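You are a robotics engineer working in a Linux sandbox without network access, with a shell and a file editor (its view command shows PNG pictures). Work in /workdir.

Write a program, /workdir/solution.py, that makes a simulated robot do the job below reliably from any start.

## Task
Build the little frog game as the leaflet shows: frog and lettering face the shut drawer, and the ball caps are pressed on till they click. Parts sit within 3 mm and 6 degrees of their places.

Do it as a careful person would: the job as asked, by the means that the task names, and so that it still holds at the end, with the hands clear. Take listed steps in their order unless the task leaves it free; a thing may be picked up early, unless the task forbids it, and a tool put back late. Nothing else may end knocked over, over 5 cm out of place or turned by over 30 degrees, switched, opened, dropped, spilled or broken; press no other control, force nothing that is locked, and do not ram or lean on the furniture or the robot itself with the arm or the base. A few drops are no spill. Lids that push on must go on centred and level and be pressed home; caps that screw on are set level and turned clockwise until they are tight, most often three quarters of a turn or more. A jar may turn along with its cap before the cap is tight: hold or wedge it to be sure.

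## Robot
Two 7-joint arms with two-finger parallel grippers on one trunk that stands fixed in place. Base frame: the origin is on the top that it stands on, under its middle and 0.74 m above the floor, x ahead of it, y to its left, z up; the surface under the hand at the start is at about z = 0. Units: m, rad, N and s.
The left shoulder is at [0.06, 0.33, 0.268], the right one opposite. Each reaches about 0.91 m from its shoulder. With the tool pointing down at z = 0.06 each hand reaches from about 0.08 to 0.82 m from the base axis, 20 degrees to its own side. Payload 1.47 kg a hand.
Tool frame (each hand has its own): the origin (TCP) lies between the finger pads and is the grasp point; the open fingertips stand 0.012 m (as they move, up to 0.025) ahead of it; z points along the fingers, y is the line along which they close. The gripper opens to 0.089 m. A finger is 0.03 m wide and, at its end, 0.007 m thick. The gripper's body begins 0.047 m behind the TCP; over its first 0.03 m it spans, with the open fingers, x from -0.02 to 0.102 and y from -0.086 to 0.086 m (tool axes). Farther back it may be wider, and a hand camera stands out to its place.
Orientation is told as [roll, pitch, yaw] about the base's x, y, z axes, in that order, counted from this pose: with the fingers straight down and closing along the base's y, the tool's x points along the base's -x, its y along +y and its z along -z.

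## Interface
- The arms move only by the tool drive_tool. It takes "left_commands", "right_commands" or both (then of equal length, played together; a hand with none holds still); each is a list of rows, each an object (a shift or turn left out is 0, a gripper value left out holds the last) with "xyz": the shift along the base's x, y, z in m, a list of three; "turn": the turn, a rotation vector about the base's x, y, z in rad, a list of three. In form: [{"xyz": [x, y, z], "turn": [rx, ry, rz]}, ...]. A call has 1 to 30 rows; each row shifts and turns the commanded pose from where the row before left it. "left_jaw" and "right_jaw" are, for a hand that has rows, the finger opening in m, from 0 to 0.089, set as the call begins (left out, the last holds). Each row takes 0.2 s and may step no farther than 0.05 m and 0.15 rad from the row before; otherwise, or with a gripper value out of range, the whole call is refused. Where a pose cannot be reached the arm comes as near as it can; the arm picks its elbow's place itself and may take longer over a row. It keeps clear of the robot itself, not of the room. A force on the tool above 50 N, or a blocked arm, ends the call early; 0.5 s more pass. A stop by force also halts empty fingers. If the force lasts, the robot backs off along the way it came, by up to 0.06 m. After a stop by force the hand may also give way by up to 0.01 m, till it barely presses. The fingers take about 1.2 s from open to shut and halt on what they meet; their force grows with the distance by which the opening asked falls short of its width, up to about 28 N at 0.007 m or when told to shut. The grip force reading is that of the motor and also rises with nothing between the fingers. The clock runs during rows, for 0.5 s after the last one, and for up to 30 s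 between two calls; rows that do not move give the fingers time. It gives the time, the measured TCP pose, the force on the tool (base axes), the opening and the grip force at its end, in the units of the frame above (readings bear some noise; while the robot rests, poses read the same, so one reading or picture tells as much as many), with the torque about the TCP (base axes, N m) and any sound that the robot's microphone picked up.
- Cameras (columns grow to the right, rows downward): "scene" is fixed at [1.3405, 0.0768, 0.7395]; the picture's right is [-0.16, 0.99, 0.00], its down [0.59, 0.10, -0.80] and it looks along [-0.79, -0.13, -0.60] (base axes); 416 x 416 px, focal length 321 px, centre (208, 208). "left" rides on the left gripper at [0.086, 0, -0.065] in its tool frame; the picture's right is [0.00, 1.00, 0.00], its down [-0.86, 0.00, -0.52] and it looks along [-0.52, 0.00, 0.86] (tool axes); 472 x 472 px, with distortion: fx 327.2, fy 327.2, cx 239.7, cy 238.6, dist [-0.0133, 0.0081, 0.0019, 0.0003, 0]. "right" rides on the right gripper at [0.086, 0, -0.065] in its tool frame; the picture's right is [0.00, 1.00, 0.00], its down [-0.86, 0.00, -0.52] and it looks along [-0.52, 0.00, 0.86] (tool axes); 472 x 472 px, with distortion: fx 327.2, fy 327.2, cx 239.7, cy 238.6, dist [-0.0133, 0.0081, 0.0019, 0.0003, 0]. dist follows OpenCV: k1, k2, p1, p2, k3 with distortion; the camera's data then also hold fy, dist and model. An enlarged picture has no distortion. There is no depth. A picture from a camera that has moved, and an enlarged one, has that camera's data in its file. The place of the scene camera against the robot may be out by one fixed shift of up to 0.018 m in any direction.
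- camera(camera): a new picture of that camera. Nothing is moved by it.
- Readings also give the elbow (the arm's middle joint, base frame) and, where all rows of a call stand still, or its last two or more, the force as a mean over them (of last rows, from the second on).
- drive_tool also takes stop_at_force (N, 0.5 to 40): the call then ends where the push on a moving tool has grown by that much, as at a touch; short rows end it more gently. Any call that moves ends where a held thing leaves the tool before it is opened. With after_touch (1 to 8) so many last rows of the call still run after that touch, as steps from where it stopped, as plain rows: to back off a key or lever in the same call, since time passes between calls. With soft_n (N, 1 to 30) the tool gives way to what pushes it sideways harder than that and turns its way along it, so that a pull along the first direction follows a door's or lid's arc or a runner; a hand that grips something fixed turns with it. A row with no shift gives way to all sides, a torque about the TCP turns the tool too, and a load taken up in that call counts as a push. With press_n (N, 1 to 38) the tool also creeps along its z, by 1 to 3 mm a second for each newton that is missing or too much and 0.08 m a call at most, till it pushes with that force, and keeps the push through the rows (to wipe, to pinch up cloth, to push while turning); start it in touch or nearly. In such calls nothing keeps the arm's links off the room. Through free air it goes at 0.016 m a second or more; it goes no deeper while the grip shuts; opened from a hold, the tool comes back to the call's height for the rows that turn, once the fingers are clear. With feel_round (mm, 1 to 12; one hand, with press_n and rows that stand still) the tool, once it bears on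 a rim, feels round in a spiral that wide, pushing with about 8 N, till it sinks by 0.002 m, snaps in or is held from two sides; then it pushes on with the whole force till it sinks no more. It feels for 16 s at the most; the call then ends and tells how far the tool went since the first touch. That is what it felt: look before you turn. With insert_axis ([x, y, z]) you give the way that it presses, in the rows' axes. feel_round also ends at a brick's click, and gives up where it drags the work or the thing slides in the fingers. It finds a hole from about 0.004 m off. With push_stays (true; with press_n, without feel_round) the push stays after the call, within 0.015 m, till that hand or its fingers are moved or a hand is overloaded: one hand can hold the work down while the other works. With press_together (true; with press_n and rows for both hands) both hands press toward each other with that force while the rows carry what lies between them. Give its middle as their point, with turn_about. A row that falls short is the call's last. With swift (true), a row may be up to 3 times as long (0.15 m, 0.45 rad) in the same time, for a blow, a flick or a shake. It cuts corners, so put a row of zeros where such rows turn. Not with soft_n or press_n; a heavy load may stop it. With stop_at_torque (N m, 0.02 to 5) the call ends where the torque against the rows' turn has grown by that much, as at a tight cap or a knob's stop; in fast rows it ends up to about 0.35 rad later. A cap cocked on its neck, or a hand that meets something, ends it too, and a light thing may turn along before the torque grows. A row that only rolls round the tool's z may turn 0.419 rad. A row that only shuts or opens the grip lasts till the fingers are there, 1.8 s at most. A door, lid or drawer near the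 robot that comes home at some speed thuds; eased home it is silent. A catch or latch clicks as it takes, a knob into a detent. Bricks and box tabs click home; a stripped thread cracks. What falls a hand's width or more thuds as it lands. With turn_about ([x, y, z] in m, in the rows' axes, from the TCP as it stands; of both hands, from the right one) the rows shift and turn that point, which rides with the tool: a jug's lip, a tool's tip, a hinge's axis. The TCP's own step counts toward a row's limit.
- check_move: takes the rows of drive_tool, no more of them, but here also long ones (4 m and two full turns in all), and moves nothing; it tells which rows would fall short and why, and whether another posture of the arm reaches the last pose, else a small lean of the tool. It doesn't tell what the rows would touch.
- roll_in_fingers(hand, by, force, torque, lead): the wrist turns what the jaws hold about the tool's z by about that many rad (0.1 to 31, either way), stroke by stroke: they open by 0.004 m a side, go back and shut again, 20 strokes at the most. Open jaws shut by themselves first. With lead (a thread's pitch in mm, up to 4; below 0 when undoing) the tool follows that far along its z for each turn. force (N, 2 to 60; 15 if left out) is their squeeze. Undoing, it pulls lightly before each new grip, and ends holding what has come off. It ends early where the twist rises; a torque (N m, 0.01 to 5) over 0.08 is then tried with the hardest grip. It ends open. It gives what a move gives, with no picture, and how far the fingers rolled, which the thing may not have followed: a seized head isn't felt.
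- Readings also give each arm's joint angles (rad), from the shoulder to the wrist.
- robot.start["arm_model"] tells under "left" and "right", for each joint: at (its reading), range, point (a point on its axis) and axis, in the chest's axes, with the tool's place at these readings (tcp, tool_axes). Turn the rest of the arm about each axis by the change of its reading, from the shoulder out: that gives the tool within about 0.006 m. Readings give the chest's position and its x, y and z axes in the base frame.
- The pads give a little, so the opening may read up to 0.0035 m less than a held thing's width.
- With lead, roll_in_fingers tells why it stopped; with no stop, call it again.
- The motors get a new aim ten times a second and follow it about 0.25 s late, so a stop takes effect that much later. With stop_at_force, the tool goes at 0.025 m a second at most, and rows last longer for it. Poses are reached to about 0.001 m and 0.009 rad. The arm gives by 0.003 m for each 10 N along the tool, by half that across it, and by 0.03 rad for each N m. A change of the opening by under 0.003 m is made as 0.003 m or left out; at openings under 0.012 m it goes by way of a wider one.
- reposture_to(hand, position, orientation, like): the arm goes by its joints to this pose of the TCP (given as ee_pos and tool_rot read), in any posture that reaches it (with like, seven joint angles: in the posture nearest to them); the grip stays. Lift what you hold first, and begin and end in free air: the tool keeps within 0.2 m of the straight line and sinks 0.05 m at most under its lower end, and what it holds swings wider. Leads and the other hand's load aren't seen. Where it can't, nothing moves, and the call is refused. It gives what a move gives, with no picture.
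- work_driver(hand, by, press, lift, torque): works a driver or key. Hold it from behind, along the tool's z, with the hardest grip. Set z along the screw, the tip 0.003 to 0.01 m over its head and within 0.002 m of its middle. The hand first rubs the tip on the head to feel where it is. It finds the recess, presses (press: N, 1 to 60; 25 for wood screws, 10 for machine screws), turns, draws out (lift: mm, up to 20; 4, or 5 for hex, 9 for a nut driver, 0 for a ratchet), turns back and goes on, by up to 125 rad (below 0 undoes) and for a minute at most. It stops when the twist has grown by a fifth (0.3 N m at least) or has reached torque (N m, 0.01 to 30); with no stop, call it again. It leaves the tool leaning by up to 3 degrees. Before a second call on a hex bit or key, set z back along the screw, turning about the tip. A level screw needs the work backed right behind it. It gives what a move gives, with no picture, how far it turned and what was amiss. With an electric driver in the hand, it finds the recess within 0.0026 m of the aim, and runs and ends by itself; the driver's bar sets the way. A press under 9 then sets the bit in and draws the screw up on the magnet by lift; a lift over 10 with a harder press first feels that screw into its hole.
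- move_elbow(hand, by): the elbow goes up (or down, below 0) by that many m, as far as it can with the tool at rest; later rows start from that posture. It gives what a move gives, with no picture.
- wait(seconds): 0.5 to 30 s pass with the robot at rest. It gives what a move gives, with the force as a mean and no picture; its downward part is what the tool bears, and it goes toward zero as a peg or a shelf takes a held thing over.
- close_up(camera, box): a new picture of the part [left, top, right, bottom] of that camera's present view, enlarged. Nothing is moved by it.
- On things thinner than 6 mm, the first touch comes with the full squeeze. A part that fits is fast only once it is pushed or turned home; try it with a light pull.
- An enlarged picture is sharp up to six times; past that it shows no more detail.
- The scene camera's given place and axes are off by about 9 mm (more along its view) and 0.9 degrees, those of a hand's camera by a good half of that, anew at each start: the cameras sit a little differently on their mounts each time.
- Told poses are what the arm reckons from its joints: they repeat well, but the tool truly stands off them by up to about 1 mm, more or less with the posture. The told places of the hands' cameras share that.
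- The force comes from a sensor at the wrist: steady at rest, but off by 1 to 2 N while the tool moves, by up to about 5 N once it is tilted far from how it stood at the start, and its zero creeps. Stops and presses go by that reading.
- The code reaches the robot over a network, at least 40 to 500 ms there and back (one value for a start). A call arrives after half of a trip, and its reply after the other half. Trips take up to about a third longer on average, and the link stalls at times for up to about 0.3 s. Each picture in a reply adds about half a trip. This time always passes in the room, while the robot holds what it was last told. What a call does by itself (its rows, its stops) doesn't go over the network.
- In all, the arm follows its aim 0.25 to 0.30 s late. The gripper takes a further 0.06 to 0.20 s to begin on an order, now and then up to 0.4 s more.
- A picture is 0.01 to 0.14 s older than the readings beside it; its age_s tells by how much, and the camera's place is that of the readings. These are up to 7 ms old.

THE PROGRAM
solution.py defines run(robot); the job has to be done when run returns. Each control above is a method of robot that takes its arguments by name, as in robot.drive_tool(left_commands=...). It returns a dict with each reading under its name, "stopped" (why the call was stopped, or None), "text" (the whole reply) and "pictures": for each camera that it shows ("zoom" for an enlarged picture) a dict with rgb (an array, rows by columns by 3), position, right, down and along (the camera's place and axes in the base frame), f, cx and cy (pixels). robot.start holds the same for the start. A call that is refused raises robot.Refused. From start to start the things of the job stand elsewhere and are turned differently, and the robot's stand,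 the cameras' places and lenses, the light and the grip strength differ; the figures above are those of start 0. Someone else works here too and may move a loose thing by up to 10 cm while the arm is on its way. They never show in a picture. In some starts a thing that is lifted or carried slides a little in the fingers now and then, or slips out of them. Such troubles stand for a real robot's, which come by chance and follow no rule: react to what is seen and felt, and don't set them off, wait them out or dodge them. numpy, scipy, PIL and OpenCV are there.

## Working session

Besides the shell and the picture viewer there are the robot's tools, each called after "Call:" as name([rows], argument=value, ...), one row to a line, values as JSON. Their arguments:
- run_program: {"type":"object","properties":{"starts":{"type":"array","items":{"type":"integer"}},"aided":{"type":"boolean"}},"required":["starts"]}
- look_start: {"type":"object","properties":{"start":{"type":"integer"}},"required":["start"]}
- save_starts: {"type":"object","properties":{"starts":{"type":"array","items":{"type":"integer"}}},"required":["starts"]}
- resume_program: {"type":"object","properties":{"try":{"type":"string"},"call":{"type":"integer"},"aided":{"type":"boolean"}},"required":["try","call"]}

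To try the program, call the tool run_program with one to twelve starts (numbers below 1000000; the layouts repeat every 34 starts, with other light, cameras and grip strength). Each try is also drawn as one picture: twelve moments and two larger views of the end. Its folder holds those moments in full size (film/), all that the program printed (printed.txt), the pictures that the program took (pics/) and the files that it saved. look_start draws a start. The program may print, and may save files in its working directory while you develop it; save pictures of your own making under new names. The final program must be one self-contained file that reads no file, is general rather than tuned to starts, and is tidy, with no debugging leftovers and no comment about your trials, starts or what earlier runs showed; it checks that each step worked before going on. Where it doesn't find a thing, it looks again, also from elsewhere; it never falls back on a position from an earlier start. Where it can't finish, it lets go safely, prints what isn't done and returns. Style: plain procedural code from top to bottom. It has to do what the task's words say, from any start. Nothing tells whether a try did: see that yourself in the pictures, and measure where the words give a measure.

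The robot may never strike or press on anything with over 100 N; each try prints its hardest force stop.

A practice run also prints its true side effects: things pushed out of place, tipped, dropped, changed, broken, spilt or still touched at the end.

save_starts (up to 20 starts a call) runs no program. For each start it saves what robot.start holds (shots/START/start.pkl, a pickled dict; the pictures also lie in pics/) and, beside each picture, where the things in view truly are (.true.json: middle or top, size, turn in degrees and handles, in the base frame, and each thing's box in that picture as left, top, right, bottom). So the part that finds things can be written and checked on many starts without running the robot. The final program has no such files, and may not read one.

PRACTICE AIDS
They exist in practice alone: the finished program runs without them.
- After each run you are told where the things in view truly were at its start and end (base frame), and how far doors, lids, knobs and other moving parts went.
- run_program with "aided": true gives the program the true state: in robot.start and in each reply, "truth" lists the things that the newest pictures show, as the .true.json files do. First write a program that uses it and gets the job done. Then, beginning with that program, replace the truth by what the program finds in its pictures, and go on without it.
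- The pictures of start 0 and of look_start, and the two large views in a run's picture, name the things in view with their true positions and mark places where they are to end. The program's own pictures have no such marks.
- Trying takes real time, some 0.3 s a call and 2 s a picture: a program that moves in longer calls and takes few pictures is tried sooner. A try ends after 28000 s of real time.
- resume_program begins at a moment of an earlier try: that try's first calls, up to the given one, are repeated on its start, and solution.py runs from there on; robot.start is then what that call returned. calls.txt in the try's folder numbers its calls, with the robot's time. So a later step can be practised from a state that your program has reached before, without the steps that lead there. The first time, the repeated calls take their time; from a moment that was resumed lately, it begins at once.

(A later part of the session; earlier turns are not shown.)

```bash
cd /workdir && cat src/50_motion.py
```

```text
# ---------------------------------------------------------------- moving

class Failed(Exception):
    """A step didn't work out."""


ARM = {}  # the robot, its last reading, the tool's pose, and the part in the hand with its pose in the tool's frame
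SKINS = {kind: skin(pieces, np.clip(extent(body_of(kind, np.eye(4)))[1] / 35, 2.5, 8)) for kind, pieces in PIECES.items()}
DOWN = spin(PI * Y_AXIS)
LENS_PLACE = (86.3, 0, -64.7)  # of the hand's camera, in the tool's frame; the tool's readings have a steady offset from it
CRUISE = 215.0  # what is carried this high passes over everything but the leaflet


def note(reading):
    axes = Rotation.from_euler('xyz', reading['right_tool_rot']).as_matrix() @ DOWN[:3, :3]
    ARM.update(reading=reading, tool=frame(axes, 1000 * np.array(reading['right_ee_pos']) + ARM['offset']),
               width=1000 * reading['right_width'], force=np.array(reading['right_force']))
    ARM['heard'] += reading.get('heard') or ''
    return reading['stopped']


def forward(joints, side='right'):
    """Tool poses for rows of joint angles, with the direction of each joint's axis and a point on it."""
    model = ARM['start']['arm_model'][side]
    poses = np.tile(shift(*1000 * np.array(ARM['start']['chest position'])), (len(joints), 1, 1))
    axes, points = [], []
    for axis, point, angles in zip(unit(np.array(model['axis'])), 1000 * np.array(model['point']), (np.array(joints) - model['at']).T):
        axes.append(poses[:, :3, :3] @ axis)
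        points.append(poses[:, :3, :3] @ point + poses[:, :3, 3])
        cross = np.cross(np.eye(3), axis)
        step = np.tile(np.eye(4), (len(joints), 1, 1))
        step[:, :3, :3] += np.multiply.outer(np.sin(angles), cross) + np.multiply.outer(1 - np.cos(angles), cross @ cross)
        step[:, :3, 3] = point - step[:, :3, :3] @ point
        poses = poses @ step
    return poses @ frame(np.transpose(model['tool_axes']), 1000 * np.array(model['tcp'])), np.stack(axes, 1), np.stack(points, 1)


def postures(poses):
    """For each of the tool poses: the joint angles with the elbow up, their room to the limits, and the joints' places."""
    poses = np.array(poses)
    joints = np.tile([0, 0.2, 0, 1.5, 0, 1.3, 0], (len(poses), 1))
    joints[:, 0] = np.arctan2(*(poses[:, :2, 3] - ARM['shoulder'][:2]).T[::-1])
    roll = forward(joints)[0][:, :3, :3].transpose(0, 2, 1) @ poses[:, :3, :3]
    joints[:, 6] = np.arctan2(roll[:, 1, 0] - roll[:, 0, 1], roll[:, 0, 0] + roll[:, 1, 1])
    for _ in range(14):
        now, axes, points = forward(joints)
        turn = now[:, :3, :3].transpose(0, 2, 1), poses[:, :3, :3].transpose(0, 2, 1)
        error = np.c_[(poses - now)[:, :3, 3] / 300, np.cross(*turn).sum(1) / 2]
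        slopes = np.concatenate([np.cross(axes, now[:, None, :3, 3] - points) / 300, axes], 2)
        slopes[:, 2] = 0
        step = (slopes @ np.linalg.solve(slopes.transpose(0, 2, 1) @ slopes + 1e-4 * np.eye(6), error[..., None]))[..., 0]
        joints += step / np.maximum(1, 2 * abs(step).max(1, keepdims=True))
    joints[:, 6] = (joints[:, 6] + PI) % (2 * PI) - PI
    low, high = np.array(ARM['start']['arm_model']['right']['range']).T
    low = np.maximum(low + 0.08, [-9, -9, -9, 0.68, -2.2, 0.2, -9])
    high = np.minimum(high - 0.08, [9, 9, 9, 9, 2.2, 2.4, 9])
    room = np.minimum(joints - low, high - joints).min(1)
    return joints, np.where(norm(error, axis=1) < 0.002, room, -1), points


def others_than(*names):
    """The things whose places are known, less these and what the hand holds."""
    return [body for name, body in WORLD.items() if name not in names and name != ARM['held'] and not body.get('lost')]


def obstacles(*left_out):
    """Points on all other things, the highest first."""
    points = np.vstack([carry(body['pose'], SKINS[body['kind']]) for body in others_than(*left_out)])
    return points[np.argsort(-points[:, 2])]


def above(points, height):
    return points[:bisect.bisect(points, -height, key=lambda point: -point[2])]


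def box_gap(points, pose, low, high, limit):
    """The least distance from the points to any of the boxes, counted up to the limit."""
    local = (points - pose[:3, 3]) @ pose[:3, :3]
    for axis in (1, 0, 2):
        local = local[(local[:, axis] > low[:, axis].min() - limit) & (local[:, axis] < high[:, axis].max() + limit)]
    local = local[:, None]
    return np.sqrt((np.maximum(np.maximum(low - local, local - high), 0) ** 2).sum(2).min(initial=limit ** 2))


def arm_gap(points, chain):
    """The least distance from the arm's links to the points."""
    chain = np.vstack([(chain[0] + chain[3]) / 2, chain[[3, 4, 6]]])
    points = above(points, chain[:, 2].min() - 80)[::3]
    points = points[norm(points[:, :2] - ARM['shoulder'][:2], axis=1) > 70]
    gaps = [norm(points - a - np.outer(np.clip((points - a) @ (b - a) / norm(b - a) ** 2, 0, 1), b - a), axis=1).min(initial=999)
            for a, b in zip(chain, chain[1:])]
    return min(*gaps, *chain[:, 2]) - 58


def gap_at(points, pose, chain, boxes, limit):
    """The gap that the boxes at this pose and the arm keep from the points, counted up to the limit."""
    return min(box_gap(above(points, lowest(pose, *boxes) - limit), pose, *boxes, limit), arm_gap(points, chain))


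def moving_boxes():
    """The boxes of the hand, and one round what it holds."""
    low, high = hand_boxes(ARM['width'])
    if ARM['held']:
        corners = corners_of(dict(WORLD[ARM['held']], pose=ARM['hold']))
        low, high = np.vstack([low, corners.min(0)]), np.vstack([high, corners.max(0)])
    return low, high


def lowest(poses, low, high):
    """The height of the lowest corner of the boxes, at each of the poses."""
    ups = np.array(poses)[..., 2, None, :3]
    return np.minimum(ups * low, ups * high).sum(-1).min(-1) + np.array(poses)[..., 2, 3]


def drive(poses, pace=45.0, **options):
    """Takes the tool through the poses, by at most pace mm a row. Gives the reason if it was stopped."""
    rows, last = [], ARM['tool']
    for pose in poses:
        move, turn = pose[:3, 3] - last[:3, 3], turn_between(last, pose)
        count = int(max(norm(move), norm(turn) * 320) / pace) + 1
        rows += [dict(xyz=(move / count / 1000).tolist(), turn=(turn / count).tolist())] * count
        last = pose
    for first in range(0, len(rows), 30):
        if note(ARM['robot'].drive_tool(right_commands=rows[first:first + 30], **options)):
            break
    return ARM['reading']['stopped']


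def stay(rows=2, **options):
    return note(ARM['robot'].drive_tool(right_commands=[{}] * rows, **options))


def set_jaw(width):
    stay(2, right_jaw=float(np.clip(width, 0, 89)) / 1000)
    for _ in range(4):
        before = ARM['width']
        stay(1)
        if abs(ARM['width'] - before) < 0.3:
            break


def raised(pose, height):
    """The pose lifted till all of the hand is at that height, and drawn in as far as the arm's reach asks."""
    pose = shift(z=max(0, height - lowest(pose, *moving_boxes()))) @ pose
    inward = unit((ARM['shoulder'] - pose[:3, 3]) * [1, 1, 0])
    options = [shift(*inward * step) @ pose for step in (0, 15, 30, 50, 75, 100, 140, 180, -30, -60, -100)]
    return options[np.argmax(postures(options)[1] > -0.06)]


def route(stations):
    """For each leg between the stations, the poses along which the joints turn evenly, and the joints' places."""
    joints = postures(stations)[0]
    roll = ARM['reading']['right_joint angles'][6]
    ends = np.where(np.arange(len(joints)) < len(joints) / 2, roll, joints[-1, 6])
    joints[:, 6] += 2 * PI * np.round((ends - joints[:, 6]) / (2 * PI))
    legs = []
    for start, goal, first, last in zip(stations, stations[1:], joints, joints[1:]):
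        count = int(max(abs(last - first).max() / 0.06, norm(goal[:3, 3] - start[:3, 3]) / 20)) + 1
        poses, _, chains = forward(np.linspace(first, last, count + 1)[1:])
        line = np.linspace(start[:3, 3], goal[:3, 3], count + 1)[1:]
        straight = slice(0 if norm(goal[:2, 3] - start[:2, 3]) < 190 else 2, 3)
        poses[:, straight, 3] = line[:, straight]
        poses[-1] = goal
        legs.append((list(poses), list(chains)))
    return legs


def thinned(poses):
    """As few of the poses as rows of full length need."""
    kept = [ARM['tool']]
    for pose, following in zip(poses, poses[1:]):
        if norm(following[:3, 3] - kept[-1][:3, 3]) > 44 or norm(turn_between(kept[-1], following)) > 0.137:
            kept.append(pose)
    return kept[1:] + poses[-1:]


def lowered(poses, points, boxes):
    """The poses of a route, let down as far as there is room, so that a part that slips doesn't fall far."""
    needs = []
    for pose in poses[:-1]:
        options = [shift(z=-depth) @ pose for depth in np.arange(0, max(1, lowest(pose, *boxes) - 40), 20)]
        clear = itertools.takewhile(lambda each: each[1] > -0.06 and gap_at(points, each[0], each[2], boxes, 30) > 27,
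                                    zip(options, *postures(options)[1:]))
        needs.append(min((option[2, 3] for option, _, _ in clear), default=pose[2, 3]))
    needs = ndimage.grey_dilation(needs + [poses[-1][2, 3]], structure=np.minimum(0, 50 - 25 * abs(np.arange(-8, 9))), mode='nearest')
    return [shift(z=min(0, need - pose[2, 3])) @ pose for need, pose in zip(needs, poses)]


def free_route(goal):
    """A way to the goal that keeps clear of everything: the poses up and over, and those down."""
    points, boxes, start = obstacles(), moving_boxes(), ARM['tool']
    near = norm(goal[:2, 3] - start[:2, 3]) < 30 and norm(turn_between(start, goal)) < 0.35
    best = -np.inf, None, None
    for pull, height in [(0, 0)] * int(near) + list(itertools.product((0, 0.5, 0.9), (CRUISE, CRUISE + 50, CRUISE + 100))):
        first, last = raised(start, height), raised(goal, height)
        detour = [raised(shift(*pull * (WORKPLACE - pose[:2, 3])) @ pose, height) for pose in (first, last) if pull]
        legs = route([start, first, *detour, last, goal])
        poses, chains = (sum((leg[k] for leg in legs), []) for k in (0, 1))
        gaps = np.array([gap_at(points, pose, chain, boxes, 30) for pose, chain in zip(poses, chains)])
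        ends = np.minimum(*(norm(np.array(poses)[:, :3, 3] - end[:3, 3], axis=1) for end in (start, goal)))
        margin = (gaps - np.clip(ends / 12 - 1, 0.5, 18)).min()
        if margin > best[0] + 2 * bool(pull) and (not pull or postures(detour)[1].min() > -0.06):
            best = margin, poses, len(legs[-1][0])
        if best[0] >= 0:
            break
    margin, poses, down = best
    if margin < -15:
        raise Failed('there is no free way for the hand')
    if ARM['held'] and extent(held_body())[1] < 60:
        poses = lowered(poses, points, boxes)
    return poses[:-down], poses[-down:]


def travel(goal, jaw=None):
    """Takes the tool through free air to the goal: up, over, and gently down."""
    options = {} if jaw is None else dict(right_jaw=jaw / 1000)
    for _ in range(3):
        over, down = free_route(goal)
        stopped = None if all(at(pose) for pose in over) else drive(thinned(over), **options)
        if not stopped and not at(goal):
            straighten()
            stopped = drive(thinned(down), stop_at_force=10, **options)
        if stopped and 'blocked' not in stopped:
            raise Failed(f'the hand was {stopped}')
        straighten()
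        if at(goal):
            if jaw is not None and abs(ARM['width'] - jaw) > 2:
                set_jaw(jaw)
            return
    raise Failed('the hand did not arrive')


def at(pose):
    return norm(pose[:3, 3] - ARM['tool'][:3, 3]) < 3 and norm(turn_between(pose, ARM['tool'])) < 0.03


def reposture(side, joints):
    pose = forward([joints], side)[0][0]
    angles = Rotation.from_matrix((pose @ DOWN)[:3, :3]).as_euler('xyz')
    note(ARM['robot'].reposture_to(hand=side, position=(pose[:3, 3] / 1000).tolist(), orientation=angles.tolist(), like=list(joints)))


def straighten():
    """The elbow wanders off to a side as the arm follows rows; this brings it back."""
    joints, room, chain = (each[0] for each in postures([ARM['tool']]))
    if norm(1000 * np.array(ARM['reading']['right_elbow']) - chain[3]) > 30:
        note(ARM['robot'].move_elbow(hand='right', by=0.3))
    if abs(ARM['reading']['right_joint angles'][2]) > 0.7 and room > 0:
        poses, _, chains = forward(np.linspace(ARM['reading']['right_joint angles'], joints, 8))
        points, boxes = obstacles(), moving_boxes()
        if min(min(gap_at(points, pose, links, boxes, 70), lowest(pose, *boxes)) for pose, links in zip(poses, chains)) > 60:
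            with contextlib.suppress(ARM['robot'].Refused):
                reposture('right', joints.tolist())


def park_left_arm():
    for swing in (-0.9, -1.6, -2.3):
        reposture('left', [swing, 0.35, 0, 0.9, 0, 1.5, -1])


def held_body():
    return body_of(WORLD[ARM['held']]['kind'], ARM['tool'] @ ARM['hold'])


def look(camera='right', middle=None, radius=None):
    """A new view, enlarged round a ball if one is given."""
    lens = ARM['start']['pictures'][camera]
    size = len(lens['rgb'])
    centre, half = np.full(2, size / 2), size / 2
    if middle is not None:
        eye = ARM['tool'] @ ARM['lens'] if camera == 'right' else told_eye(lens)
        spot = carry(inv(eye @ MOUNT[camera]), middle)
        depth = max(spot[2], 1)
        half = np.clip(lens['f'] * radius * norm(spot) / depth ** 2, size / 12, size / 2)
        centre = np.clip([lens['cx'], lens['cy']] + lens['f'] * spot[:2] / depth, half, size - half)
    left, top, side = int(centre[0] - half), int(centre[1] - half), int(2 * half)
    reply = ARM['robot'].close_up(camera=camera, box=[left, top, left + side, top + side])
    picture = reply['pictures']['zoom']
    ARM['heard'] += reply.get('heard') or ''
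    if camera == 'right':
        ARM['tool'] = told_eye(picture) @ inv(ARM['lens'])
    screens = [hand_body(ARM['tool'], ARM['width'])]
    if camera == 'scene':
        screens.append(arm_body(forward([ARM['reading']['right_joint angles']])[2][0], ARM['tool']))
    return view_of(picture, camera, screens + ([held_body()] if ARM['held'] else []))


def begin(robot):
    ARM.update(robot=robot, start=robot.start, held=None, hold=None, heard='', used=[])
    poses, _, points = forward([robot.start['arm_model']['right']['at']])
    eye = told_eye(robot.start['pictures']['right'])
    lens = frame((inv(poses[0]) @ eye)[:3, :3], LENS_PLACE)
    ARM.update(shoulder=points[0, 0], lens=lens, offset=(eye @ inv(lens) - poses[0])[:3, 3])
    note(robot.start)
    WORLD.clear()
    WORLD['robot'] = body_of('robot', np.eye(4))
    for camera in MOUNT:
        MOUNT[camera] = np.eye(4)
        GREY[camera] = table_grey(robot.start['pictures'][camera])
```

```bash
cd /workdir && cat src/60_survey.py src/70_grasps.py
```

```text
# ---------------------------------------------------------------- surveying the table

FREE = (8, 8, 8, 0.02, 0.02, 0.05)
REACHES = {'case': 130, 'drawer': 80, 'board rack': 90, 'peg rack': 110, 'back': 60, 'side': 60}  # from a spot of colour to the middle
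# Where the hand looks over the table from: bearing and distance from the shoulder, and which way it faces from that bearing.
SWEEP = [(-5, 520, -115), (15, 400, -140), (15, 540, -30), (50, 480, 100),
         (75, 430, 40), (35, 560, -60), (30, 330, 170), (-20, 400, 60), (0, 600, 30), (40, 400, -100)]


def upright(x, y, z, heading):
    """The tool pointing down, with its camera looking along the heading."""
    return flat(x, y, heading, z) @ DOWN


def azimuth(place):
    return np.arctan2(*(place[:2] - ARM['shoulder'][:2])[::-1])


def lookout(place, turn):
    """A pose high up from which the hand's camera sees a place, facing that many degrees from the arm's own way."""
    heading = azimuth(place) + turn * DEG
    return raised(upright(*carry(flat(*place[:2], heading), (-90, 0, 310)), heading), CRUISE)


def sweep_poses():
    return [upright(*carry(flat(*ARM['shoulder'][:2], bearing * DEG), (radius, 0, 400)), (bearing + turn) * DEG)
            for bearing, radius, turn in SWEEP]


def visits(poses):
    """Takes the hand to each of the poses in turn; an empty hand leaves out those that it can't get to."""
    for pose in poses:
        try:
            travel(pose, None if ARM['held'] else 89)
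        except Failed:
            if ARM['held']:
                raise
        else:
            yield pose


def close_views(middle, radius):
    """Enlarged views of a place, from three sides and from the scene camera."""
    views = [look('right', middle, radius) for _ in visits(lookout(middle, turn) for turn in (60, 180, 300))]
    return views + [look('scene', middle, radius)]


def calibrate(camera, fits, pose, leeway):
    """Finds how the camera truly sits from fits of the case in single views; gives the case's pose and the worst misfit."""
    matches = [body['matches'][0] for body in fits]
    mount = MOUNT[camera]
    priors = np.r_[[12 if camera == 'scene' else 5] * 3, [0.012] * 3, leeway, ([0.3] * 3 + [0.001] * 3) * len(fits)]

    def errors(values):
        sixes = (values * priors).reshape(-1, 6)
        eyes = [match['view']['told'] @ twist(slop) @ mount @ twist(sixes[0]) for match, slop in zip(matches, sixes[2:])]
        pixels = [misses(match, pose @ twist(sixes[1]), eye) / match['grain'] for match, eye in zip(matches, eyes)]
        return np.concatenate([np.arcsinh(np.concatenate(pixels)), values])

    values = optimize.least_squares(errors, np.zeros(len(priors)), max_nfev=40).x
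    sixes = (values * priors).reshape(-1, 6)
    MOUNT[camera] = mount @ twist(sixes[0])
    return pose @ twist(sixes[1]), abs(values[12:]).max()


def best_spot(kind, views, others):
    found = [locate(kind, views, others, spot, REACHES.get(kind, 30)) for spot in spots(kind, views, others, 3)]
    return max(found, key=lambda body: body['merit'], default=dict(merit=0))


def calibrate_hand(case):
    """Looks at the case from all round. Gives the views, or None if they don't agree on its place."""
    views, fits = [], []
    for turn, aside in ((60, 0), (180, 80), (180, -80), (300, 0)):
        heading = azimuth(case['pose'][:3, 3]) + turn * DEG
        travel(upright(*carry(flat(*case['pose'][:2, 3], heading), (-70, aside, 280)), heading), jaw=89)
        views.append(look())
        if not fits:
            case = locate('case', views, [], case['pose'][:3, 3], 160)
        fits.append(fit(case, views[-1:], [], 20, FREE))
        if fits[-1]['score'] < 0.7:
            return None
    pose, misfit = calibrate('right', fits, case['pose'], (10, 10, 0.15, 0.0005, 0.0005, 0.05))
    if misfit > 5:
        MOUNT['right'] = np.eye(4)
        return None
    WORLD['case'] = body_of('case', flat(*pose[:2, 3], yaw_of(pose)))
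    return views


def calibrate_scene():
    case = WORLD['case']
    for zoom in (1.8, 1.05):
        middle, radius = extent(case)
        view = look('scene', middle, zoom * radius)
        seen = case
        if zoom > 1.5:
            seen = locate('case', [view], [], middle, 80)
            seen['pose'] = flat(*seen['pose'][:2, 3], yaw_of(case['pose']))
        seen = fit(seen, [view], others_than('case'), 10, (20, 20, 20, 0.02, 0.02, 0.03))
        if seen['score'] > 0.5:
            calibrate('scene', [seen], case['pose'], [0.01] * 3 + [1e-4] * 3)


def stereo_points(views):
    """Places of the features that pairs of views share."""
    finder = cv2.SIFT_create(contrastThreshold=0.02)
    features = [finder.detectAndCompute(view['rgb'].mean(2).astype(np.uint8), None) for view in views]
    points = [np.zeros((0, 3))]
    for i, j in itertools.combinations(range(len(views)), 2):
        if min(len(features[i][0]), len(features[j][0])) < 2:
            continue
        pairs = [a for a, b in cv2.BFMatcher().knnMatch(features[i][1], features[j][1], k=2) if a.distance < 0.8 * b.distance]
        first, one = rays(views[i], np.array([features[i][0][a.queryIdx].pt for a in pairs]).reshape(-1, 2))
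        second, two = rays(views[j], np.array([features[j][0][a.trainIdx].pt for a in pairs]).reshape(-1, 2))
        across = np.cross(one, two)
        depth = (np.cross(second - first, two) * across).sum(1) / ((across ** 2).sum(1) + 1e-9)
        good = (abs(unit(across) @ (second - first)) < 2.5) & (norm(across, axis=1) > 0.12) & (depth > 100) & (depth < 900)
        points.append((first + one * depth[:, None])[good])
    return np.vstack(points)


def find_leaflet(views):
    """The leaflet is the leaning plane that holds the most features."""
    points = stereo_points(views)
    points = points[(points[:, 2] > 20) & (points[:, 2] < 270)]
    best = np.zeros(0, bool), None
    for yaw in np.arange(360) * DEG if len(points) else []:
        backs = points @ [-np.sin(yaw), np.cos(yaw), -LEAN]
        near = abs(backs - backs[:, None]) < 4
        if near.sum(1).max() > best[0].sum():
            best = near[near.sum(1).argmax()], yaw
    if best[0].sum() > 50 and np.ptp(points[best[0], 2]) > 100:
        along, back, up = carry(flat(0, 0, -best[1]), points[best[0]]).T
        slope, foot = np.polyfit(along, back - LEAN * up, 1)
        middle = np.quantile(along, [0.01, 0.99]).mean()
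        WORLD['leaflet'] = body_of('leaflet', flat(0, 0, best[1]) @ flat(middle, foot + slope * middle, slope))


def find_things(views):
    """Adds what is still unknown and is seen in the views to the world."""
    if 'leaflet' not in WORLD:
        find_leaflet(views)
    for kind in ('drawer', 'board rack', 'peg rack', 'frog'):
        body = best_spot(kind, views, others_than()) if kind not in WORLD else dict(merit=0)
        if body['merit'] > 0.5:
            WORLD[kind] = body_of(kind, body['pose'])
            for part, slot in SLOTS.get(kind, []):
                WORLD[new_name(part)] = dict(body_of(part, body['pose'] @ slot), base=kind, seat=slot, rack=kind, slot=slot)
    reds = [max((locate(kind, views, others_than(), spot, 20) for kind in ('cap', 'wheel')), key=lambda body: body['merit'])
            for spot in spots('cap', views, others_than(), 6)]
    for body in sorted(reds, key=lambda body: -body['merit']):
        if body['merit'] > 0.5 and new_name(body['kind']) and all(norm(extent(body)[0] - extent(other)[0]) > 22 for other in others_than()):
            WORLD[new_name(body['kind'])] = body_of(body['kind'], body['pose'])


def new_name(kind):
    return next((name for name in PARTS if name.split()[0] == kind and name not in WORLD), None)


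def find_case():
    """Finds the case and, by it, how the cameras sit. Gives the hand's views of it."""
    for pose in sweep_poses()[:5]:
        case = best_spot('case', [look('scene'), look()], others_than())
        views = calibrate_hand(case) if case['merit'] > 0.4 else None
        if views:
            calibrate_scene()
            return views
        travel(pose)
    raise Failed('the case was not found')


def survey():
    park_left_arm()
    views = find_case()
    for count, _ in enumerate(visits(sweep_poses()), 1):
        views.append(look())
        if count >= 4 and count % 2 == 0:
            find_things(views)
            if all(name in WORLD for name in PARTS + ['leaflet']):
                return
    missing = [name for name in PARTS if name not in WORLD]
    if missing:
        raise Failed('not found: ' + ', '.join(missing))


def ground_for(name):
    """The things that a part may come to lie on."""
    return [WORLD[base] for base in ('case', 'drawer', 'peg rack', 'board rack') if base != name]


def examine(name, spot):
    """Looks closely at a place for a part that may lie there any way up, or as it last stood."""
    kind, reach = WORLD[name]['kind'], REACHES.get(WORLD[name]['kind'], 25)
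    rests = [shift(z=levels(spot, ground_for(name))) @ resting(kind, up) for up in UPS.get(kind, []) + tumbles(kind)]
    starts = turned(rests, range(0, 360, 15)) + [centred(WORLD[name])]
    return locate(kind, close_views(spot, extent(WORLD[name])[1] + reach + 10), others_than(name), spot, reach, starts, fallen=True)


def find_again(name):
    """Looks for a thing that isn't where it was: round its last place first, then all over the table."""
    kind, near = WORLD[name]['kind'], extent(WORLD[name])[0] * [1, 1, 0]
    others, views, tried, best = others_than(name, *contents(name)), [], [], dict(merit=0)
    for _ in visits([lookout(near, turn) for turn in (120, 240, 40)] + [raised(pose, CRUISE) for pose in sweep_poses()]):
        views += [look()] + ([look('scene', near, 330)] if len(views) < 3 else [])
        if name in PARTS[1:]:
            fresh = [spot for spot in spots(kind, views, others, 12, ground_for(name), 0.05) if all(norm(spot - old) > 20 for old in tried)]
            tried += fresh[:1]
            body = examine(name, fresh[0]) if fresh else dict(merit=0)
        else:
            body = best_spot(kind, views, others)
        best = max(best, body, key=lambda each: each['merit'])
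        if best['merit'] > (0.62 if len(views) < 7 or kind == 'post' else 0.5):
            WORLD[name].update(base=None, lost=False)
            move_base(name, best['pose'])
            return
    raise Failed(f'the {name} was not found again')


# ---------------------------------------------------------------- choosing grasps

# Where the fingers may pinch: the point, the closing axis, the width there, how far the tips go past the point, and a cost.
PINCHES = {
    'case': [((s * 109, 99, 148), axis, 22, (14,), 0) for s in SIDES for axis in (X_AXIS, Y_AXIS)],
    'drawer': ([((s * 34, y, 22), X_AXIS, 5, (11,), abs(y - 60) / 300) for s in SIDES for y in (30, 55, 85, 115, 145)]
               + [((s * 95.5, 80, 22), X_AXIS, 5, (14,), 1.5) for s in SIDES] + [((0, 192.5, 22), Y_AXIS, 5, (14,), 2)]),
    'knob': [((0, -27, 19), X_AXIS, 22, (8,), 0)],
    'frog': ([((0, y, 6), X_AXIS, 46, (4, 2, 0), abs(y) / 30) for y in (0, -17, 17)]
             + [((0, 10, 21), X_AXIS, 45, (12, 8, 4), 0.8), ((0, -3, 22), Y_AXIS, 63, (12, 6), 1.5)]
             + [((x, 0, 5), Y_AXIS, 58, (8, 4, 1), 1 + abs(x) / 30) for x in (0, -12, 12)]),
    'bridge': [((0, 0, 41), Y_AXIS, 12, (10, 6), 0), ((0, 0, 10), X_AXIS, 58, (4, 2, 0), 0.5), ((0, 0, 16), X_AXIS, 58, (3, 1, -1), 0.7)],
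    'post': [((0, 0, 26), X_AXIS, 12, (10, 6, 3, 0), 0), ((0, 0, 26), Y_AXIS, 18, (10, 6, 3, 0), 0.2), ((0, 0, 15), Z_AXIS, 50, (4,), 2)],
    'wheel': [((0, 0, 0), axis, 28.7, (13, 9, 5, 0), 0) for axis in (Y_AXIS, Z_AXIS)] + [((0, 0, 0), X_AXIS, 62, (8, 5), 0.5)],
    'back': [((0, 0, 108), Y_AXIS, 6, (16, 10), 0)],
    'side': [((20, 0, 56), Y_AXIS, 6, (16, 10), 0)],
    'cap': [((0, 0, 18), axis, 25, (11, 8, 5), 0) for axis in (X_AXIS, Y_AXIS)] + [((0, 0, 17.5), Z_AXIS, 35, (10, 7), 0.5)]}
STAND_OFF = 70.0  # how far from a part the hand stops for its last look


def rough_pinches(body):
    """Pinches across a part as it lies, from every side. They do for moving it, but it may turn as the fingers shut."""
    middle, pinches = extent(body)[0], []
    for yaw in range(0, 180, 15):
        across = inv(flat(*middle[:2], yaw * DEG, middle[2])) @ body['pose']
        spans = corners_of(dict(body, pose=across))[:, 0]
        point = carry(inv(across), ((spans.min() + spans.max()) / 2, 0, 0))
        pinches += [(point, across[0, :3], np.ptp(spans), (9, 5, 2), np.ptp(spans) / 40)] * int(np.ptp(spans) < 75)
    return pinches


def grasps(pinches):
    """All the ways to lay the fingers on a part: (cost, the tool's pose in the part's frame, width)."""
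    found = []
    for point, axis, width, bites, cost in pinches:
        across = unit(np.cross(axis, np.eye(3)[np.argmin(abs(axis))]))
        start = frame(np.c_[across, axis, np.cross(across, axis)], point)
        for flip, pitch, (rank, bite), aside in itertools.product((0, PI), range(0, 360, 15), enumerate(bites), (0, -6, 6, -11, 11)):
            tool = start @ spin(pitch * DEG * Y_AXIS) @ spin(flip * Z_AXIS) @ shift(aside, 0, bite - finger_tip(width))
            found.append((cost + 0.15 * rank + (aside / 18) ** 2, tool, width))
    return found


def arm_paths(paths):
    """For each list of tool poses: the poses, the joints' places, and the least room to the arm's limits."""
    paths = np.array(paths)
    joints, room, chains = (each.reshape(*paths.shape[:2], *each.shape[1:]) for each in postures(paths.reshape(-1, 4, 4)))
    return zip(paths, chains, np.where(np.ptp(joints[..., 6], axis=1) < 1.5, room.min(1), -1))


def free_room(points, path, chains, boxes, least, enough):
    """The gap that hand and arm keep from the points along a path, counted up to what is enough."""
    gap = enough
    for pose, chain in zip(path, chains):
        if gap > least:
            gap = gap_at(points, pose, chain, boxes, gap + 1e-3)
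    return gap


def around(points, pose):
    """The points that a hand at this pose, or the arm, could come near."""
    return points[(norm(points[:, :2] - pose[:2, 3], axis=1) < 300) | (points[:, 2] > 100)]


def pickable(name, pose, points, pinches=None):
    """The grasps with which the hand can come to a part that lies so and lift it, the cheapest first.

    A grasp that was used again and again costs more, so that another one gets its turn.
    """
    kind, points = WORLD[name]['kind'], around(points, pose)
    options = [each for each in grasps(PINCHES[kind] if pinches is None else pinches)
               if pose[2, :3] @ each[1][:3, 2] < -np.cos(62 * DEG) and lowest(pose @ each[1], *hand_boxes(each[2])) > 1.2]
    paths = [[pose @ tool @ shift(z=-back) for back in (0, STAND_OFF / 2, STAND_OFF)] + [shift(z=25) @ pose @ tool] for _, tool, _ in options]
    used = [tool for part, tool in ARM['used'] if part == name]
    found = []
    for (cost, tool, width), (path, chains, room) in zip(options, arm_paths(paths) if paths else []):
        if room > 0 and all(box_gap(SKINS[kind], tool @ shift(z=-back), *hand_boxes(width + play), 2) > 1.5 for back, play in ((0, 4), (20, 8))):
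            for play in (14, 8):
                gap = free_room(points, path, chains, hand_boxes(width, play), 2, 10)
                if gap > 2:
                    cost += np.arccos(min(1, -path[0][2, 2])) ** 2 + (10 - gap) / 16 + (14 - play) / 20 + max(0, 0.2 - room) * 2
                    cost += 0.5 * max(0, sum(norm(turn_between(tool, old)) < 0.4 and norm(tool[:3, 3] - old[:3, 3]) < 20 for old in used) - 2)
                    found.append(dict(cost=cost, hold=inv(tool), width=width, jaw=width + play))
                    break
    return sorted(found, key=lambda grasp: grasp['cost'])


def best_pair(choices, ways, points):
    """The cheapest grasp and way for which hand and arm have room. A way is (cost, the part's poses in turn).

    The hand likes to point down, and to have its camera on the upper side.
    """
    if not choices:
        return None
    rises = np.einsum('gij,wj->giw', [grasp['hold'][:3, :3] for grasp in choices], [poses[-1][2, :3] for _, poses in ways])
    costs = np.add.outer([grasp['cost'] for grasp in choices], [cost for cost, _ in ways])
    costs += np.arccos(np.clip(-rises[:, 2], -1, 1)) ** 2 + 0.7 * np.maximum(0, -rises[:, 0])
    order = [(i, j) for i, j in zip(*np.unravel_index(np.argsort(costs, axis=None), costs.shape)) if rises[i, 2, j] < 0.05]
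    best = None
    for first in range(0, min(len(order), 3000), 60):
        batch = [(costs[i, j], choices[i], ways[j][1]) for i, j in order[first:first + 60]]
        paths = [[pose @ inv(grasp['hold']) for pose in poses[::-1]] for _, grasp, poses in batch]
        paths = [path + [path[0] @ shift(z=-25), path[0] @ shift(z=-55)] for path in paths]
        for (cost, grasp, poses), (path, chains, room) in zip(batch, arm_paths(paths)):
            if best and cost > best['cost'] - 0.1:
                return best
            if room > 0 and lowest(path[0], *hand_boxes(grasp['width'])) > 1.2:
                gap = free_room(points, path, chains, hand_boxes(grasp['width'], 6), 1.3, 8)
                cost += (8 - gap) / 10 + max(0, 0.2 - room) * 2
                if gap > 1.3 and (not best or cost < best['cost']):
                    best = dict(grasp, cost=cost, way=poses)
    return best


def seats(name, base='case'):
    """The poses, in the frame of the case or of its rack, in which a part counts as put in."""
    if base != 'case':
        return [WORLD[name]['slot'] @ spin(yaw * Z_AXIS) for yaw in (0, PI)]
    kind, side = WORLD[name]['kind'], 1 if name.endswith('2') else -1
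    return {'drawer': [shift(0, -110, FLOOR)],
            'frog': [shift(0, 2, DECK)],
            'bridge': [flat(side * 68, 2, yaw, DECK) for yaw in (0, PI)],
            'post': [flat(side * 26, -64, yaw, DECK) for yaw in (0, PI)],
            'wheel': [flat(0, -64, yaw, DECK + 29.4) @ spin(roll * DEG * X_AXIS) for yaw in (0, PI) for roll in range(0, 360, 10)],
            'back': [shift(0, 99, DECK)],
            'side': [flat(side * 109, 0, PI / 2, DECK)],
            'cap': [flat(side * 110, 100, yaw * DEG, TALL_TOP) for yaw in range(0, 360, 15)]}[kind]


# How far over its seat a part first meets the case, and how far over it the hand may let go.
ENTRY = {'frog': 9, 'bridge': 10, 'post': 10, 'wheel': 13, 'back': TALL_TOP - DECK, 'side': TALL_TOP - DECK, 'cap': 9}
LET_GO = {'drawer': (1.1,), 'frog': (0, 2, 4), 'bridge': (0, 2.5, 5), 'post': (0, 4), 'cap': (1,)}
HOVER = 12.0


def ways_in(name, base='case'):
    """The ways of a part into the case, or back into its rack. The drawer is carried in for a part of its length."""
    kind, pose = WORLD[name]['kind'], WORLD[base]['pose']
    if kind == 'drawer':
        return [((out / 110) ** 3, [pose @ seats(name)[0] @ shift(0, -y, LET_GO[kind][0]) for y in np.linspace(195 + HOVER, out, 4)])
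                for out in range(55, 140, 15)]
    entry = ENTRY[kind] if base == 'case' else 18
    facing_in = lambda seat: (1 - seat[:2, 0] @ unit(seat[:2, 3])) / 4 if kind == 'cap' else 0
    return [(facing_in(seat) + rank / 2, [pose @ shift(z=height) @ seat for height in np.linspace(entry + HOVER, drop, 3)])
            for seat in seats(name, base) for rank, drop in enumerate(LET_GO.get(kind, (0,)))]


def way_down(pose):
    return [(0, [shift(z=height) @ pose for height in (30, 15, 0)])]


def grasp_for(name, ways, pose=None, pinches=None):
    """The best grasp of a part, where it lies or at the given pose, for one of the ways."""
    points = obstacles(name)
    return best_pair(pickable(name, WORLD[name]['pose'] if pose is None else pose, points, pinches), ways, points)


def free_spots(name, kept_free):
    """Places between the known things, and so on the table, where a part has room; the handiest first."""
    points = obstacles(name)
    grid = level_grid((*WORKPLACE, 0), 520, 20).reshape(-1, 3)[:, :2]
    grid = grid[(spatial.Delaunay(points[points[:, 2] < 10][::5, :2]).find_simplex(grid) >= 0) & (grid[:, 0] > 170)]
    gaps = spatial.cKDTree(points[:, :2]).query(grid)[0] - extent(WORLD[name])[1]
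    spare = spatial.cKDTree(kept_free[:, :2]).query(grid)[0] - extent(WORLD[name])[1]
    costs = ((norm(grid - ARM['shoulder'][:2], axis=1) - 470) / 200) ** 2 + np.maximum(0, 1 - gaps / 90) * 2
    chosen = []
    for k in np.argsort(costs):
        if min(gaps[k], spare[k]) > 20 and len(chosen) < 8 and all(norm(grid[k] - spot) > 50 for spot in chosen):
            chosen.append(grid[k])
    return chosen


# A frog that can't be set down upright is let go leaning, so that it settles on its plate, or else laid on its side or face.
FROG_UPS = [(0, 0, 1), (0, -0.25, 1), (0, 0.25, 1), (0, -0.55, 1), (0, 0.55, 1), (0.35, 0, 1), (-0.35, 0, 1), (1, 0, -0.1), (-1, 0, -0.1), (0, 1, 0.15)]


def place_aside(name, choices, kept_free):
    """A pose on the table to which one of the grasps takes a part, and from which it can then go in if there is such a one."""
    body, points, found = WORLD[name], obstacles(name), []
    ups = {'wheel': [Y_AXIS, Z_AXIS, -Y_AXIS, -Z_AXIS], 'frog': FROG_UPS}.get(body['kind']) or UPS.get(body['kind'], [Z_AXIS])
    for up, spot, yaw in itertools.product(ups, free_spots(name, kept_free), np.arange(0, 360, 45) * DEG):
        pose = flat(*spot, yaw) @ resting(body['kind'], up)
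        if len(found) < 24 and best_pair(choices, way_down(pose), points):
            if grasp_for(name, ways_in(name), pose):
                return pose
            found.append(pose)
    return found[0] if found else None
```

```bash
cd /workdir && cat src/80_handling.py
```

```text
# ---------------------------------------------------------------- picking up and putting down

# How freely a fit may move each of these, from hardly to far: (reach, leeway).
BASE_TRIALS = [(3, (1.5, 1.5, 0.4, 0.002, 0.002, 0.008)), (8, (5, 5, 0.5, 0.002, 0.002, 0.03)), (25, on_table(25))]
HOLD_TRIALS = [(3, (0.5, 0.3, 0.4, 0.004, 0.01, 0.004)), (8, (4, 0.5, 4, 0.01, 0.15, 0.01)), (20, (10, 0.5, 10, 0.02, 0.4, 0.02))]
SEAT_TRIALS = [(4, (1, 1, 0.2, 0.004, 0.004, 0.015)), (8, (4, 4, 4, 0.1, 0.1, 0.1))]


def base_fit(name, views, trials, least=30):
    """The case or a rack as the views show it, or None if they don't show that many points of its outline."""
    pose = flat(*WORLD[name]['pose'][:2, 3], yaw_of(WORLD[name]['pose']))
    if name == 'case':
        body = best_fit(body_of(name, pose), views, others_than(name), trials)
    else:
        body = best_fit(filled(name, pose), views, others_than(name, *contents(name)), trials)
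    trace('refit', name, views[0]['camera'], body['score'], sum(m['total'] for m in body['matches']), six(inv(pose) @ body['pose']))
    return body if body['score'] > 0.5 and sum(len(match['points']) for match in body['matches']) > least else None


def refit(name, views, trials=BASE_TRIALS[:2]):
    """Corrects the pose of the case or a rack, and so of all that is in it; tells whether it is seen there."""
    body = base_fit(name, views, trials)
    if body:
        move_base(name, body['pose'])
    return bool(body)


def confirm(name):
    """Looks at a thing from where the hand is and corrects its pose. Gives the name of what isn't seen there, if any."""
    body = WORLD[name]
    if name == 'case':
        return None if refit(name, [look()]) else name
    if body.get('base'):
        views = [look()]
        base_seen = refit(body['base'], views)
        found = best_fit(body, views, others_than(name), SEAT_TRIALS[:1])
        trace('confirm', name, found['score'], six(inv(body['pose']) @ found['pose']))
        if found['score'] < (0.4 if base_seen else 0.65):
            return name if base_seen else body['base']
        body.update(pose=found['pose'], seat=inv(WORLD[body['base']]['pose']) @ found['pose'])
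        return None
    middle, radius = extent(body)
    ends = turned([centred(body)], (0, 180) if body['kind'] == 'cap' else (0,))  # from afar, a cap's two ends look alike
    starts = turned(ends, (0, -12, 12, -24, 24, -36, 36))
    found = locate(body['kind'], [look('right', middle, radius + 25)], others_than(name), middle, 20, starts)
    trace('confirm', name, found['merit'], found['score'], six(inv(body['pose']) @ found['pose']))
    if found['merit'] < 0.6:
        return name
    body['pose'] = found['pose']
    return None


def apart(first, second):
    """How far the same thing at two poses lies from itself, at the most."""
    return norm(corners_of(first) - corners_of(second), axis=1).max()


def approach(name, choose):
    """Brings the open hand round a thing, with the grasp that choose gives for where it lies."""
    for _ in range(6):
        grasp = choose()
        if not grasp:
            return None
        trace('grasp', name, grasp['cost'], six(inv(grasp['hold'])), grasp['jaw'])
        ARM['used'].append((name, inv(grasp['hold'])))
        planned = dict(WORLD[name])
        travel(planned['pose'] @ inv(grasp['hold']) @ shift(z=-STAND_OFF), grasp['jaw'])
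        lost = confirm(name)
        if lost:
            find_again(lost)
        elif apart(planned, WORLD[name]) < 8:
            goal = WORLD[name]['pose'] @ inv(grasp['hold'])
            if not drive([goal @ shift(z=15 - STAND_OFF), goal], stop_at_force=5) and at(goal):
                return grasp
            drive([goal @ shift(z=-STAND_OFF)])
    raise Failed(f'the hand could not get at the {name}')


def flat_in_pads(hold, grasp):
    """The nearest hold that the pads allow: they leave a part free only to slide and turn in their plane."""
    slide = hold @ inv(grasp['hold'])
    return shift(slide[0, 3], 0, slide[2, 3]) @ spin(np.arctan2(slide[0, 2], slide[0, 0]) * Y_AXIS) @ grasp['hold']


def take(name, choose):
    """Grips a thing; gives the grasp, or None if there is none."""
    for _ in range(4):
        grasp = approach(name, choose)
        if not grasp:
            return None
        set_jaw(0)
        if grasp.get('rough') and ARM['width'] > 8:
            grasp['width'] = ARM['width']
        if abs(ARM['width'] - grasp['width']) < 3.5:
            ARM.update(held=name, hold=flat_in_pads(inv(ARM['tool']) @ WORLD[name]['pose'], grasp), grasp=grasp, heard='')
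            WORLD[name]['base'] = None
            return grasp
        let_go(grasp['jaw'], STAND_OFF)
    raise Failed(f'the {name} could not be gripped')


def let_go(width, back=55):
    if ARM['held']:
        move_base(ARM['held'], held_body()['pose'])
        ARM['held'] = None
    set_jaw(width)
    drive([ARM['tool'] @ shift(z=-back)], pace=15, stop_at_force=15)


def check_grip():
    if abs(ARM['width'] - ARM['grasp']['width']) > 0.5 * ARM['grasp']['width'] or 'left the tool' in (ARM['reading']['stopped'] or ''):
        raise Failed(f"the {ARM['held']} slipped from the fingers")


def lift():
    drive([shift(z=25) @ ARM['tool']], stop_at_force=15)
    check_grip()


def measure_hold(views, trials=HOLD_TRIALS, enough=0.55):
    """Finds the held part, which may have slid or turned between the pads; short of a good enough fit, it searches widely."""
    ARM['hold'] = flat_in_pads(ARM['hold'], ARM['grasp'])
    part, others, tool = held_body(), others_than(), ARM['tool']
    views = [dict(view, screens=view['screens'][:-1]) for view in views]
    best = best_fit(part, views, others, trials, tool, 0.15)
    trace('hold', len(views), best['score'], six(inv(tool) @ best['pose'] @ inv(part['pose']) @ tool))
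    if best['score'] < enough:
        pads = tool @ shift(z=finger_tip(ARM['width']) - 12)
        slides = [pads @ shift(x, 0, z) @ spin(turn * Y_AXIS) @ inv(pads)
                  for x, z in ((0, 0), (-9, 0), (9, 0), (0, 9)) for turn in np.linspace(-0.6, 0.6, 9)]
        slid = max((fit(dict(part, pose=slide @ part['pose']), views, others, *HOLD_TRIALS[1], tool, 0.15) for slide in slides),
                   key=lambda found: found['score'])
        trace('hold wide', slid['score'], six(inv(tool) @ slid['pose'] @ inv(part['pose']) @ tool))
        best = slid if slid['score'] > best['score'] + 0.15 else best
    if best['score'] < 0.35:
        raise Failed(f"the {ARM['held']} isn't seen in the hand")
    ARM['hold'] = inv(tool) @ best['pose']


def inspect_hold():
    """Shows the held part to the scene camera, which then sees any slide that the hand's camera can't.

    A cap is shown between the fingers, since they hide it from the side; all else is shown broadside.
    """
    turns = (30, -30, 0, 150, -150) if WORLD[ARM['held']]['kind'] == 'cap' else (90, -90, 60, -60, 120, -120)
    place = WORLD['case']['pose'][:3, 3]
    sight = told_eye(ARM['start']['pictures']['scene'])[:3, 3] - place
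    poses = [raised(upright(*place, np.arctan2(sight[1], sight[0]) + turn * DEG), 130) for turn in turns]
    points, boxes = obstacles(), moving_boxes()
    for pose in [shift(z=rise) @ pose for rise in (0, 40, 80, 120) for pose in poses]:
        _, room, chain = (each[0] for each in postures([pose]))
        if room > 0.05 and gap_at(points, pose, chain, boxes, 30) > 25:
            travel(pose)
            break
    middle, radius = extent(held_body())
    measure_hold([look(), look('scene', middle, radius + 40)], enough=0.85)


def views_at(base):
    """Views of the held part at the case or rack that it is to go in, lined up with that; none if that has gone."""
    own = look()
    middle, radius = extent(held_body())
    seen = ARM['held'] != 'drawer' and refit(base, [own])
    if seen:
        scene = look('scene', middle - [0, 0, 25], radius + 60)
        found = base_fit(base, [scene], [(4, (2, 2, 0.01, 1e-4, 1e-4, 1e-4))], 8)
    else:
        scene = look('scene', extent(WORLD[base])[0], 1.7 * extent(WORLD[base])[1])
        found = base_fit(base, [scene], BASE_TRIALS)
        if not found:
            return []
        if apart(body_of(base, found['pose']), WORLD[base]) > 2:
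            move_base(base, found['pose'])
    if found:
        scene['centre'] = scene['centre'] + project(scene, carry(found['pose'] @ inv(WORLD[base]['pose']), middle)) - project(scene, middle)
    return [own, scene]


def follow(way, beyond, force):
    """Moves the held part slowly along a straight way and a little beyond, till it meets something."""
    ahead = unit(way[-1][:3, 3] - way[0][:3, 3])
    drive([pose @ inv(ARM['hold']) for pose in (shift(*ahead * 5) @ way[0], shift(*ahead * beyond) @ way[-1])], 2.5, stop_at_force=force)
    check_grip()
    trace('follow', six(inv(way[-1]) @ held_body()['pose']))


def shortfall(way):
    """How far the held part stands before the end of a way."""
    return (way[-1] - held_body()['pose'])[:3, 3] @ unit(way[-1][:3, 3] - way[0][:3, 3])


def present_grasp():
    return dict(ARM['grasp'], hold=ARM['hold'])


def hover(name, base, inspected):
    """Brings the held part to the start of its way in, as measured there. Gives that way.

    The cameras may see the part badly there, so a seeming slide is checked in the open.
    """
    for _ in range(6):
        pair = best_pair([present_grasp()], ways_in(name, base), obstacles())
        if not pair:
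            raise Failed(f'the {name} has no way in as it is held')
        planned = WORLD[base]['pose']
        travel(pair['way'][0] @ inv(ARM['hold']))
        views = views_at(base)
        if not views:
            find_again(base)
            continue
        before = held_body()
        measure_hold(views, *((HOLD_TRIALS[:1], 0.35) if inspected else ()))
        way = [WORLD[base]['pose'] @ inv(planned) @ pose for pose in pair['way']]
        if not inspected and name != 'drawer' and apart(before, held_body()) > 4:
            inspect_hold()
            inspected = True
        elif apart(held_body(), dict(before, pose=way[0])) < 9:
            return way
    raise Failed(f'the {name} could not be lined up')


def press_cap(way, may_feel):
    """Presses the held cap on to its pin, for which it may first feel round; tells whether it clicked."""
    down = [0, 0, -1]
    if may_feel and 3 < shortfall(way) < 12 and 'snap' not in ARM['heard']:
        stay(2, press_n=18, feel_round=5, insert_axis=down)
    for force in (12, 20, 28, 38):
        if 'snap' not in ARM['heard'] and abs(shortfall(way)) < 3.5 and norm((way[-1] - held_body()['pose'])[:2, 3]) < 7:
            stay(8, press_n=force, insert_axis=down)
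            check_grip()
    trace('pressed', shortfall(way), ARM['heard'])
    return 'snap' in ARM['heard']


NUDGES = [(0, 0), (0, 0), (-1.5, 0), (1.5, 0), (0, -1.5), (0, 1.5), (0, 0), (-1.8, -1.8), (1.8, 1.8), (-1.8, 1.8), (1.8, -1.8)]


def put_in(name, base='case'):
    """Lowers or slides the held part in and lets go; where it catches, it is measured and lined up anew."""
    kind = WORLD[name]['kind']
    for attempt, (x, y) in enumerate(NUDGES[1:] if kind == 'drawer' else NUDGES):
        inspected = attempt in (1, 6) and kind != 'drawer'
        if inspected:
            inspect_hold()
        way = hover(name, base, inspected)
        nudge = shift(*WORLD[base]['pose'][:3, :3] @ ((y, 0, x) if kind == 'drawer' else (x, y, 0)))
        follow([nudge @ pose for pose in way], *((0, 4) if kind == 'drawer' else (3, 5)))
        seat = inv(WORLD[base]['pose']) @ way[-1]
        drop = seat[2, 3] - seats(name, base)[0][2, 3]
        seat = shift(0, -shortfall(way) * (kind == 'drawer'), -drop) @ seat
        if kind == 'drawer':
            went_in = seat[1, 3] > -245
        else:
            went_in = press_cap(way, attempt > 0) if kind == 'cap' else shortfall(way) < min(3, 6.5 - drop)
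        if went_in:
            let_go(ARM['grasp']['width'] + 8)
            WORLD[name].update(base=base, seat=seat, pose=WORLD[base]['pose'] @ seat, pressed=True)
            return
        stay(1)
        drive([way[0] @ inv(ARM['hold'])], pace=15, stop_at_force=20)
        check_grip()
    raise Failed(f'the {name} would not go in')


def set_down(pose):
    """Lays the held part on the table."""
    name, way = ARM['held'], way_down(pose)[0][1]
    travel(way[0] @ inv(ARM['hold']))
    with contextlib.suppress(Failed):
        measure_hold([look()])
    follow(way, 3, 3)
    let_go(ARM['grasp']['jaw'])
    if name == 'frog' and pose[2, 2] < 0.99:
        find_again(name)


def rack_pair(name, choices):
    """The best of the grasps for putting a part back into its rack, if it has come out of one."""
    body = WORLD[name]
    return 'rack' in body and not body.get('base') and best_pair(choices, ways_in(name, body['rack']), obstacles(name))


def move_aside(name, kept_free):
    """Puts a part back into its rack, or else lays it down at a handy place."""
    def choose():
        body, points = WORLD[name], obstacles(name)
        choices = pickable(name, body['pose'], points)
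        pair = rack_pair(name, choices)
        if pair:
            return dict(pair, racked=True)
        pose = place_aside(name, choices, kept_free)
        if pose is not None:
            return best_pair(choices, way_down(pose), points)
        return next((dict(rough, rough=True) for rough in pickable(name, body['pose'], points, rough_pinches(body))), None)

    grasp = take(name, choose)
    if not grasp:
        raise Failed(f'there is no way to move the {name}')
    lift()
    if grasp.get('racked'):
        put_in(name, WORLD[name]['rack'])
    elif grasp.get('rough'):
        lay_anywhere(kept_free)
        find_again(name)
    else:
        set_down(grasp['way'][-1])


def lay_anywhere(kept_free=None):
    """Lowers what the hand holds on to a free place of the table, whichever way up it is, and lets go."""
    name = ARM['held']
    spot = free_spots(name, corners_of(WORLD['case']) if kept_free is None else kept_free)[0]
    tool = upright(*spot, 0, azimuth(spot) + PI)
    travel(shift(z=35 - lowest(tool, *moving_boxes())) @ tool)
    drive([shift(z=finger_tip(ARM['width']) + 2) @ tool], 2.5, stop_at_force=3)
    let_go(min(89, ARM['width'] + 14))
    WORLD[name]['lost'] = True


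def free_hand():
    """After a mishap: puts away what the hand still holds, or looks for what has fallen out of it."""
    name = ARM['held']
    set_jaw(0)
    if name == 'case':
        let_go(ARM['grasp']['jaw'])
    elif ARM['width'] < 2.5:
        WORLD[name].update(pose=held_body()['pose'], lost=True, pressed='snap' in ARM['heard'])
        ARM['held'] = None
        find_again(name)
    elif ARM['grasp'].get('stubborn') and WORLD[name]['kind'] not in ('back', 'side'):
        lay_anywhere()
    else:
        ARM['grasp']['stubborn'] = True
        inspect_hold()
        if rack_pair(name, [present_grasp()]):
            return put_in(name, WORLD[name]['rack'])
        pose = None if WORLD[name]['kind'] in ('back', 'side') else place_aside(name, [present_grasp()], corners_of(WORLD['case']))
        if pose is None:
            raise Failed(f'there is no place for the {name}')
        set_down(pose)
```

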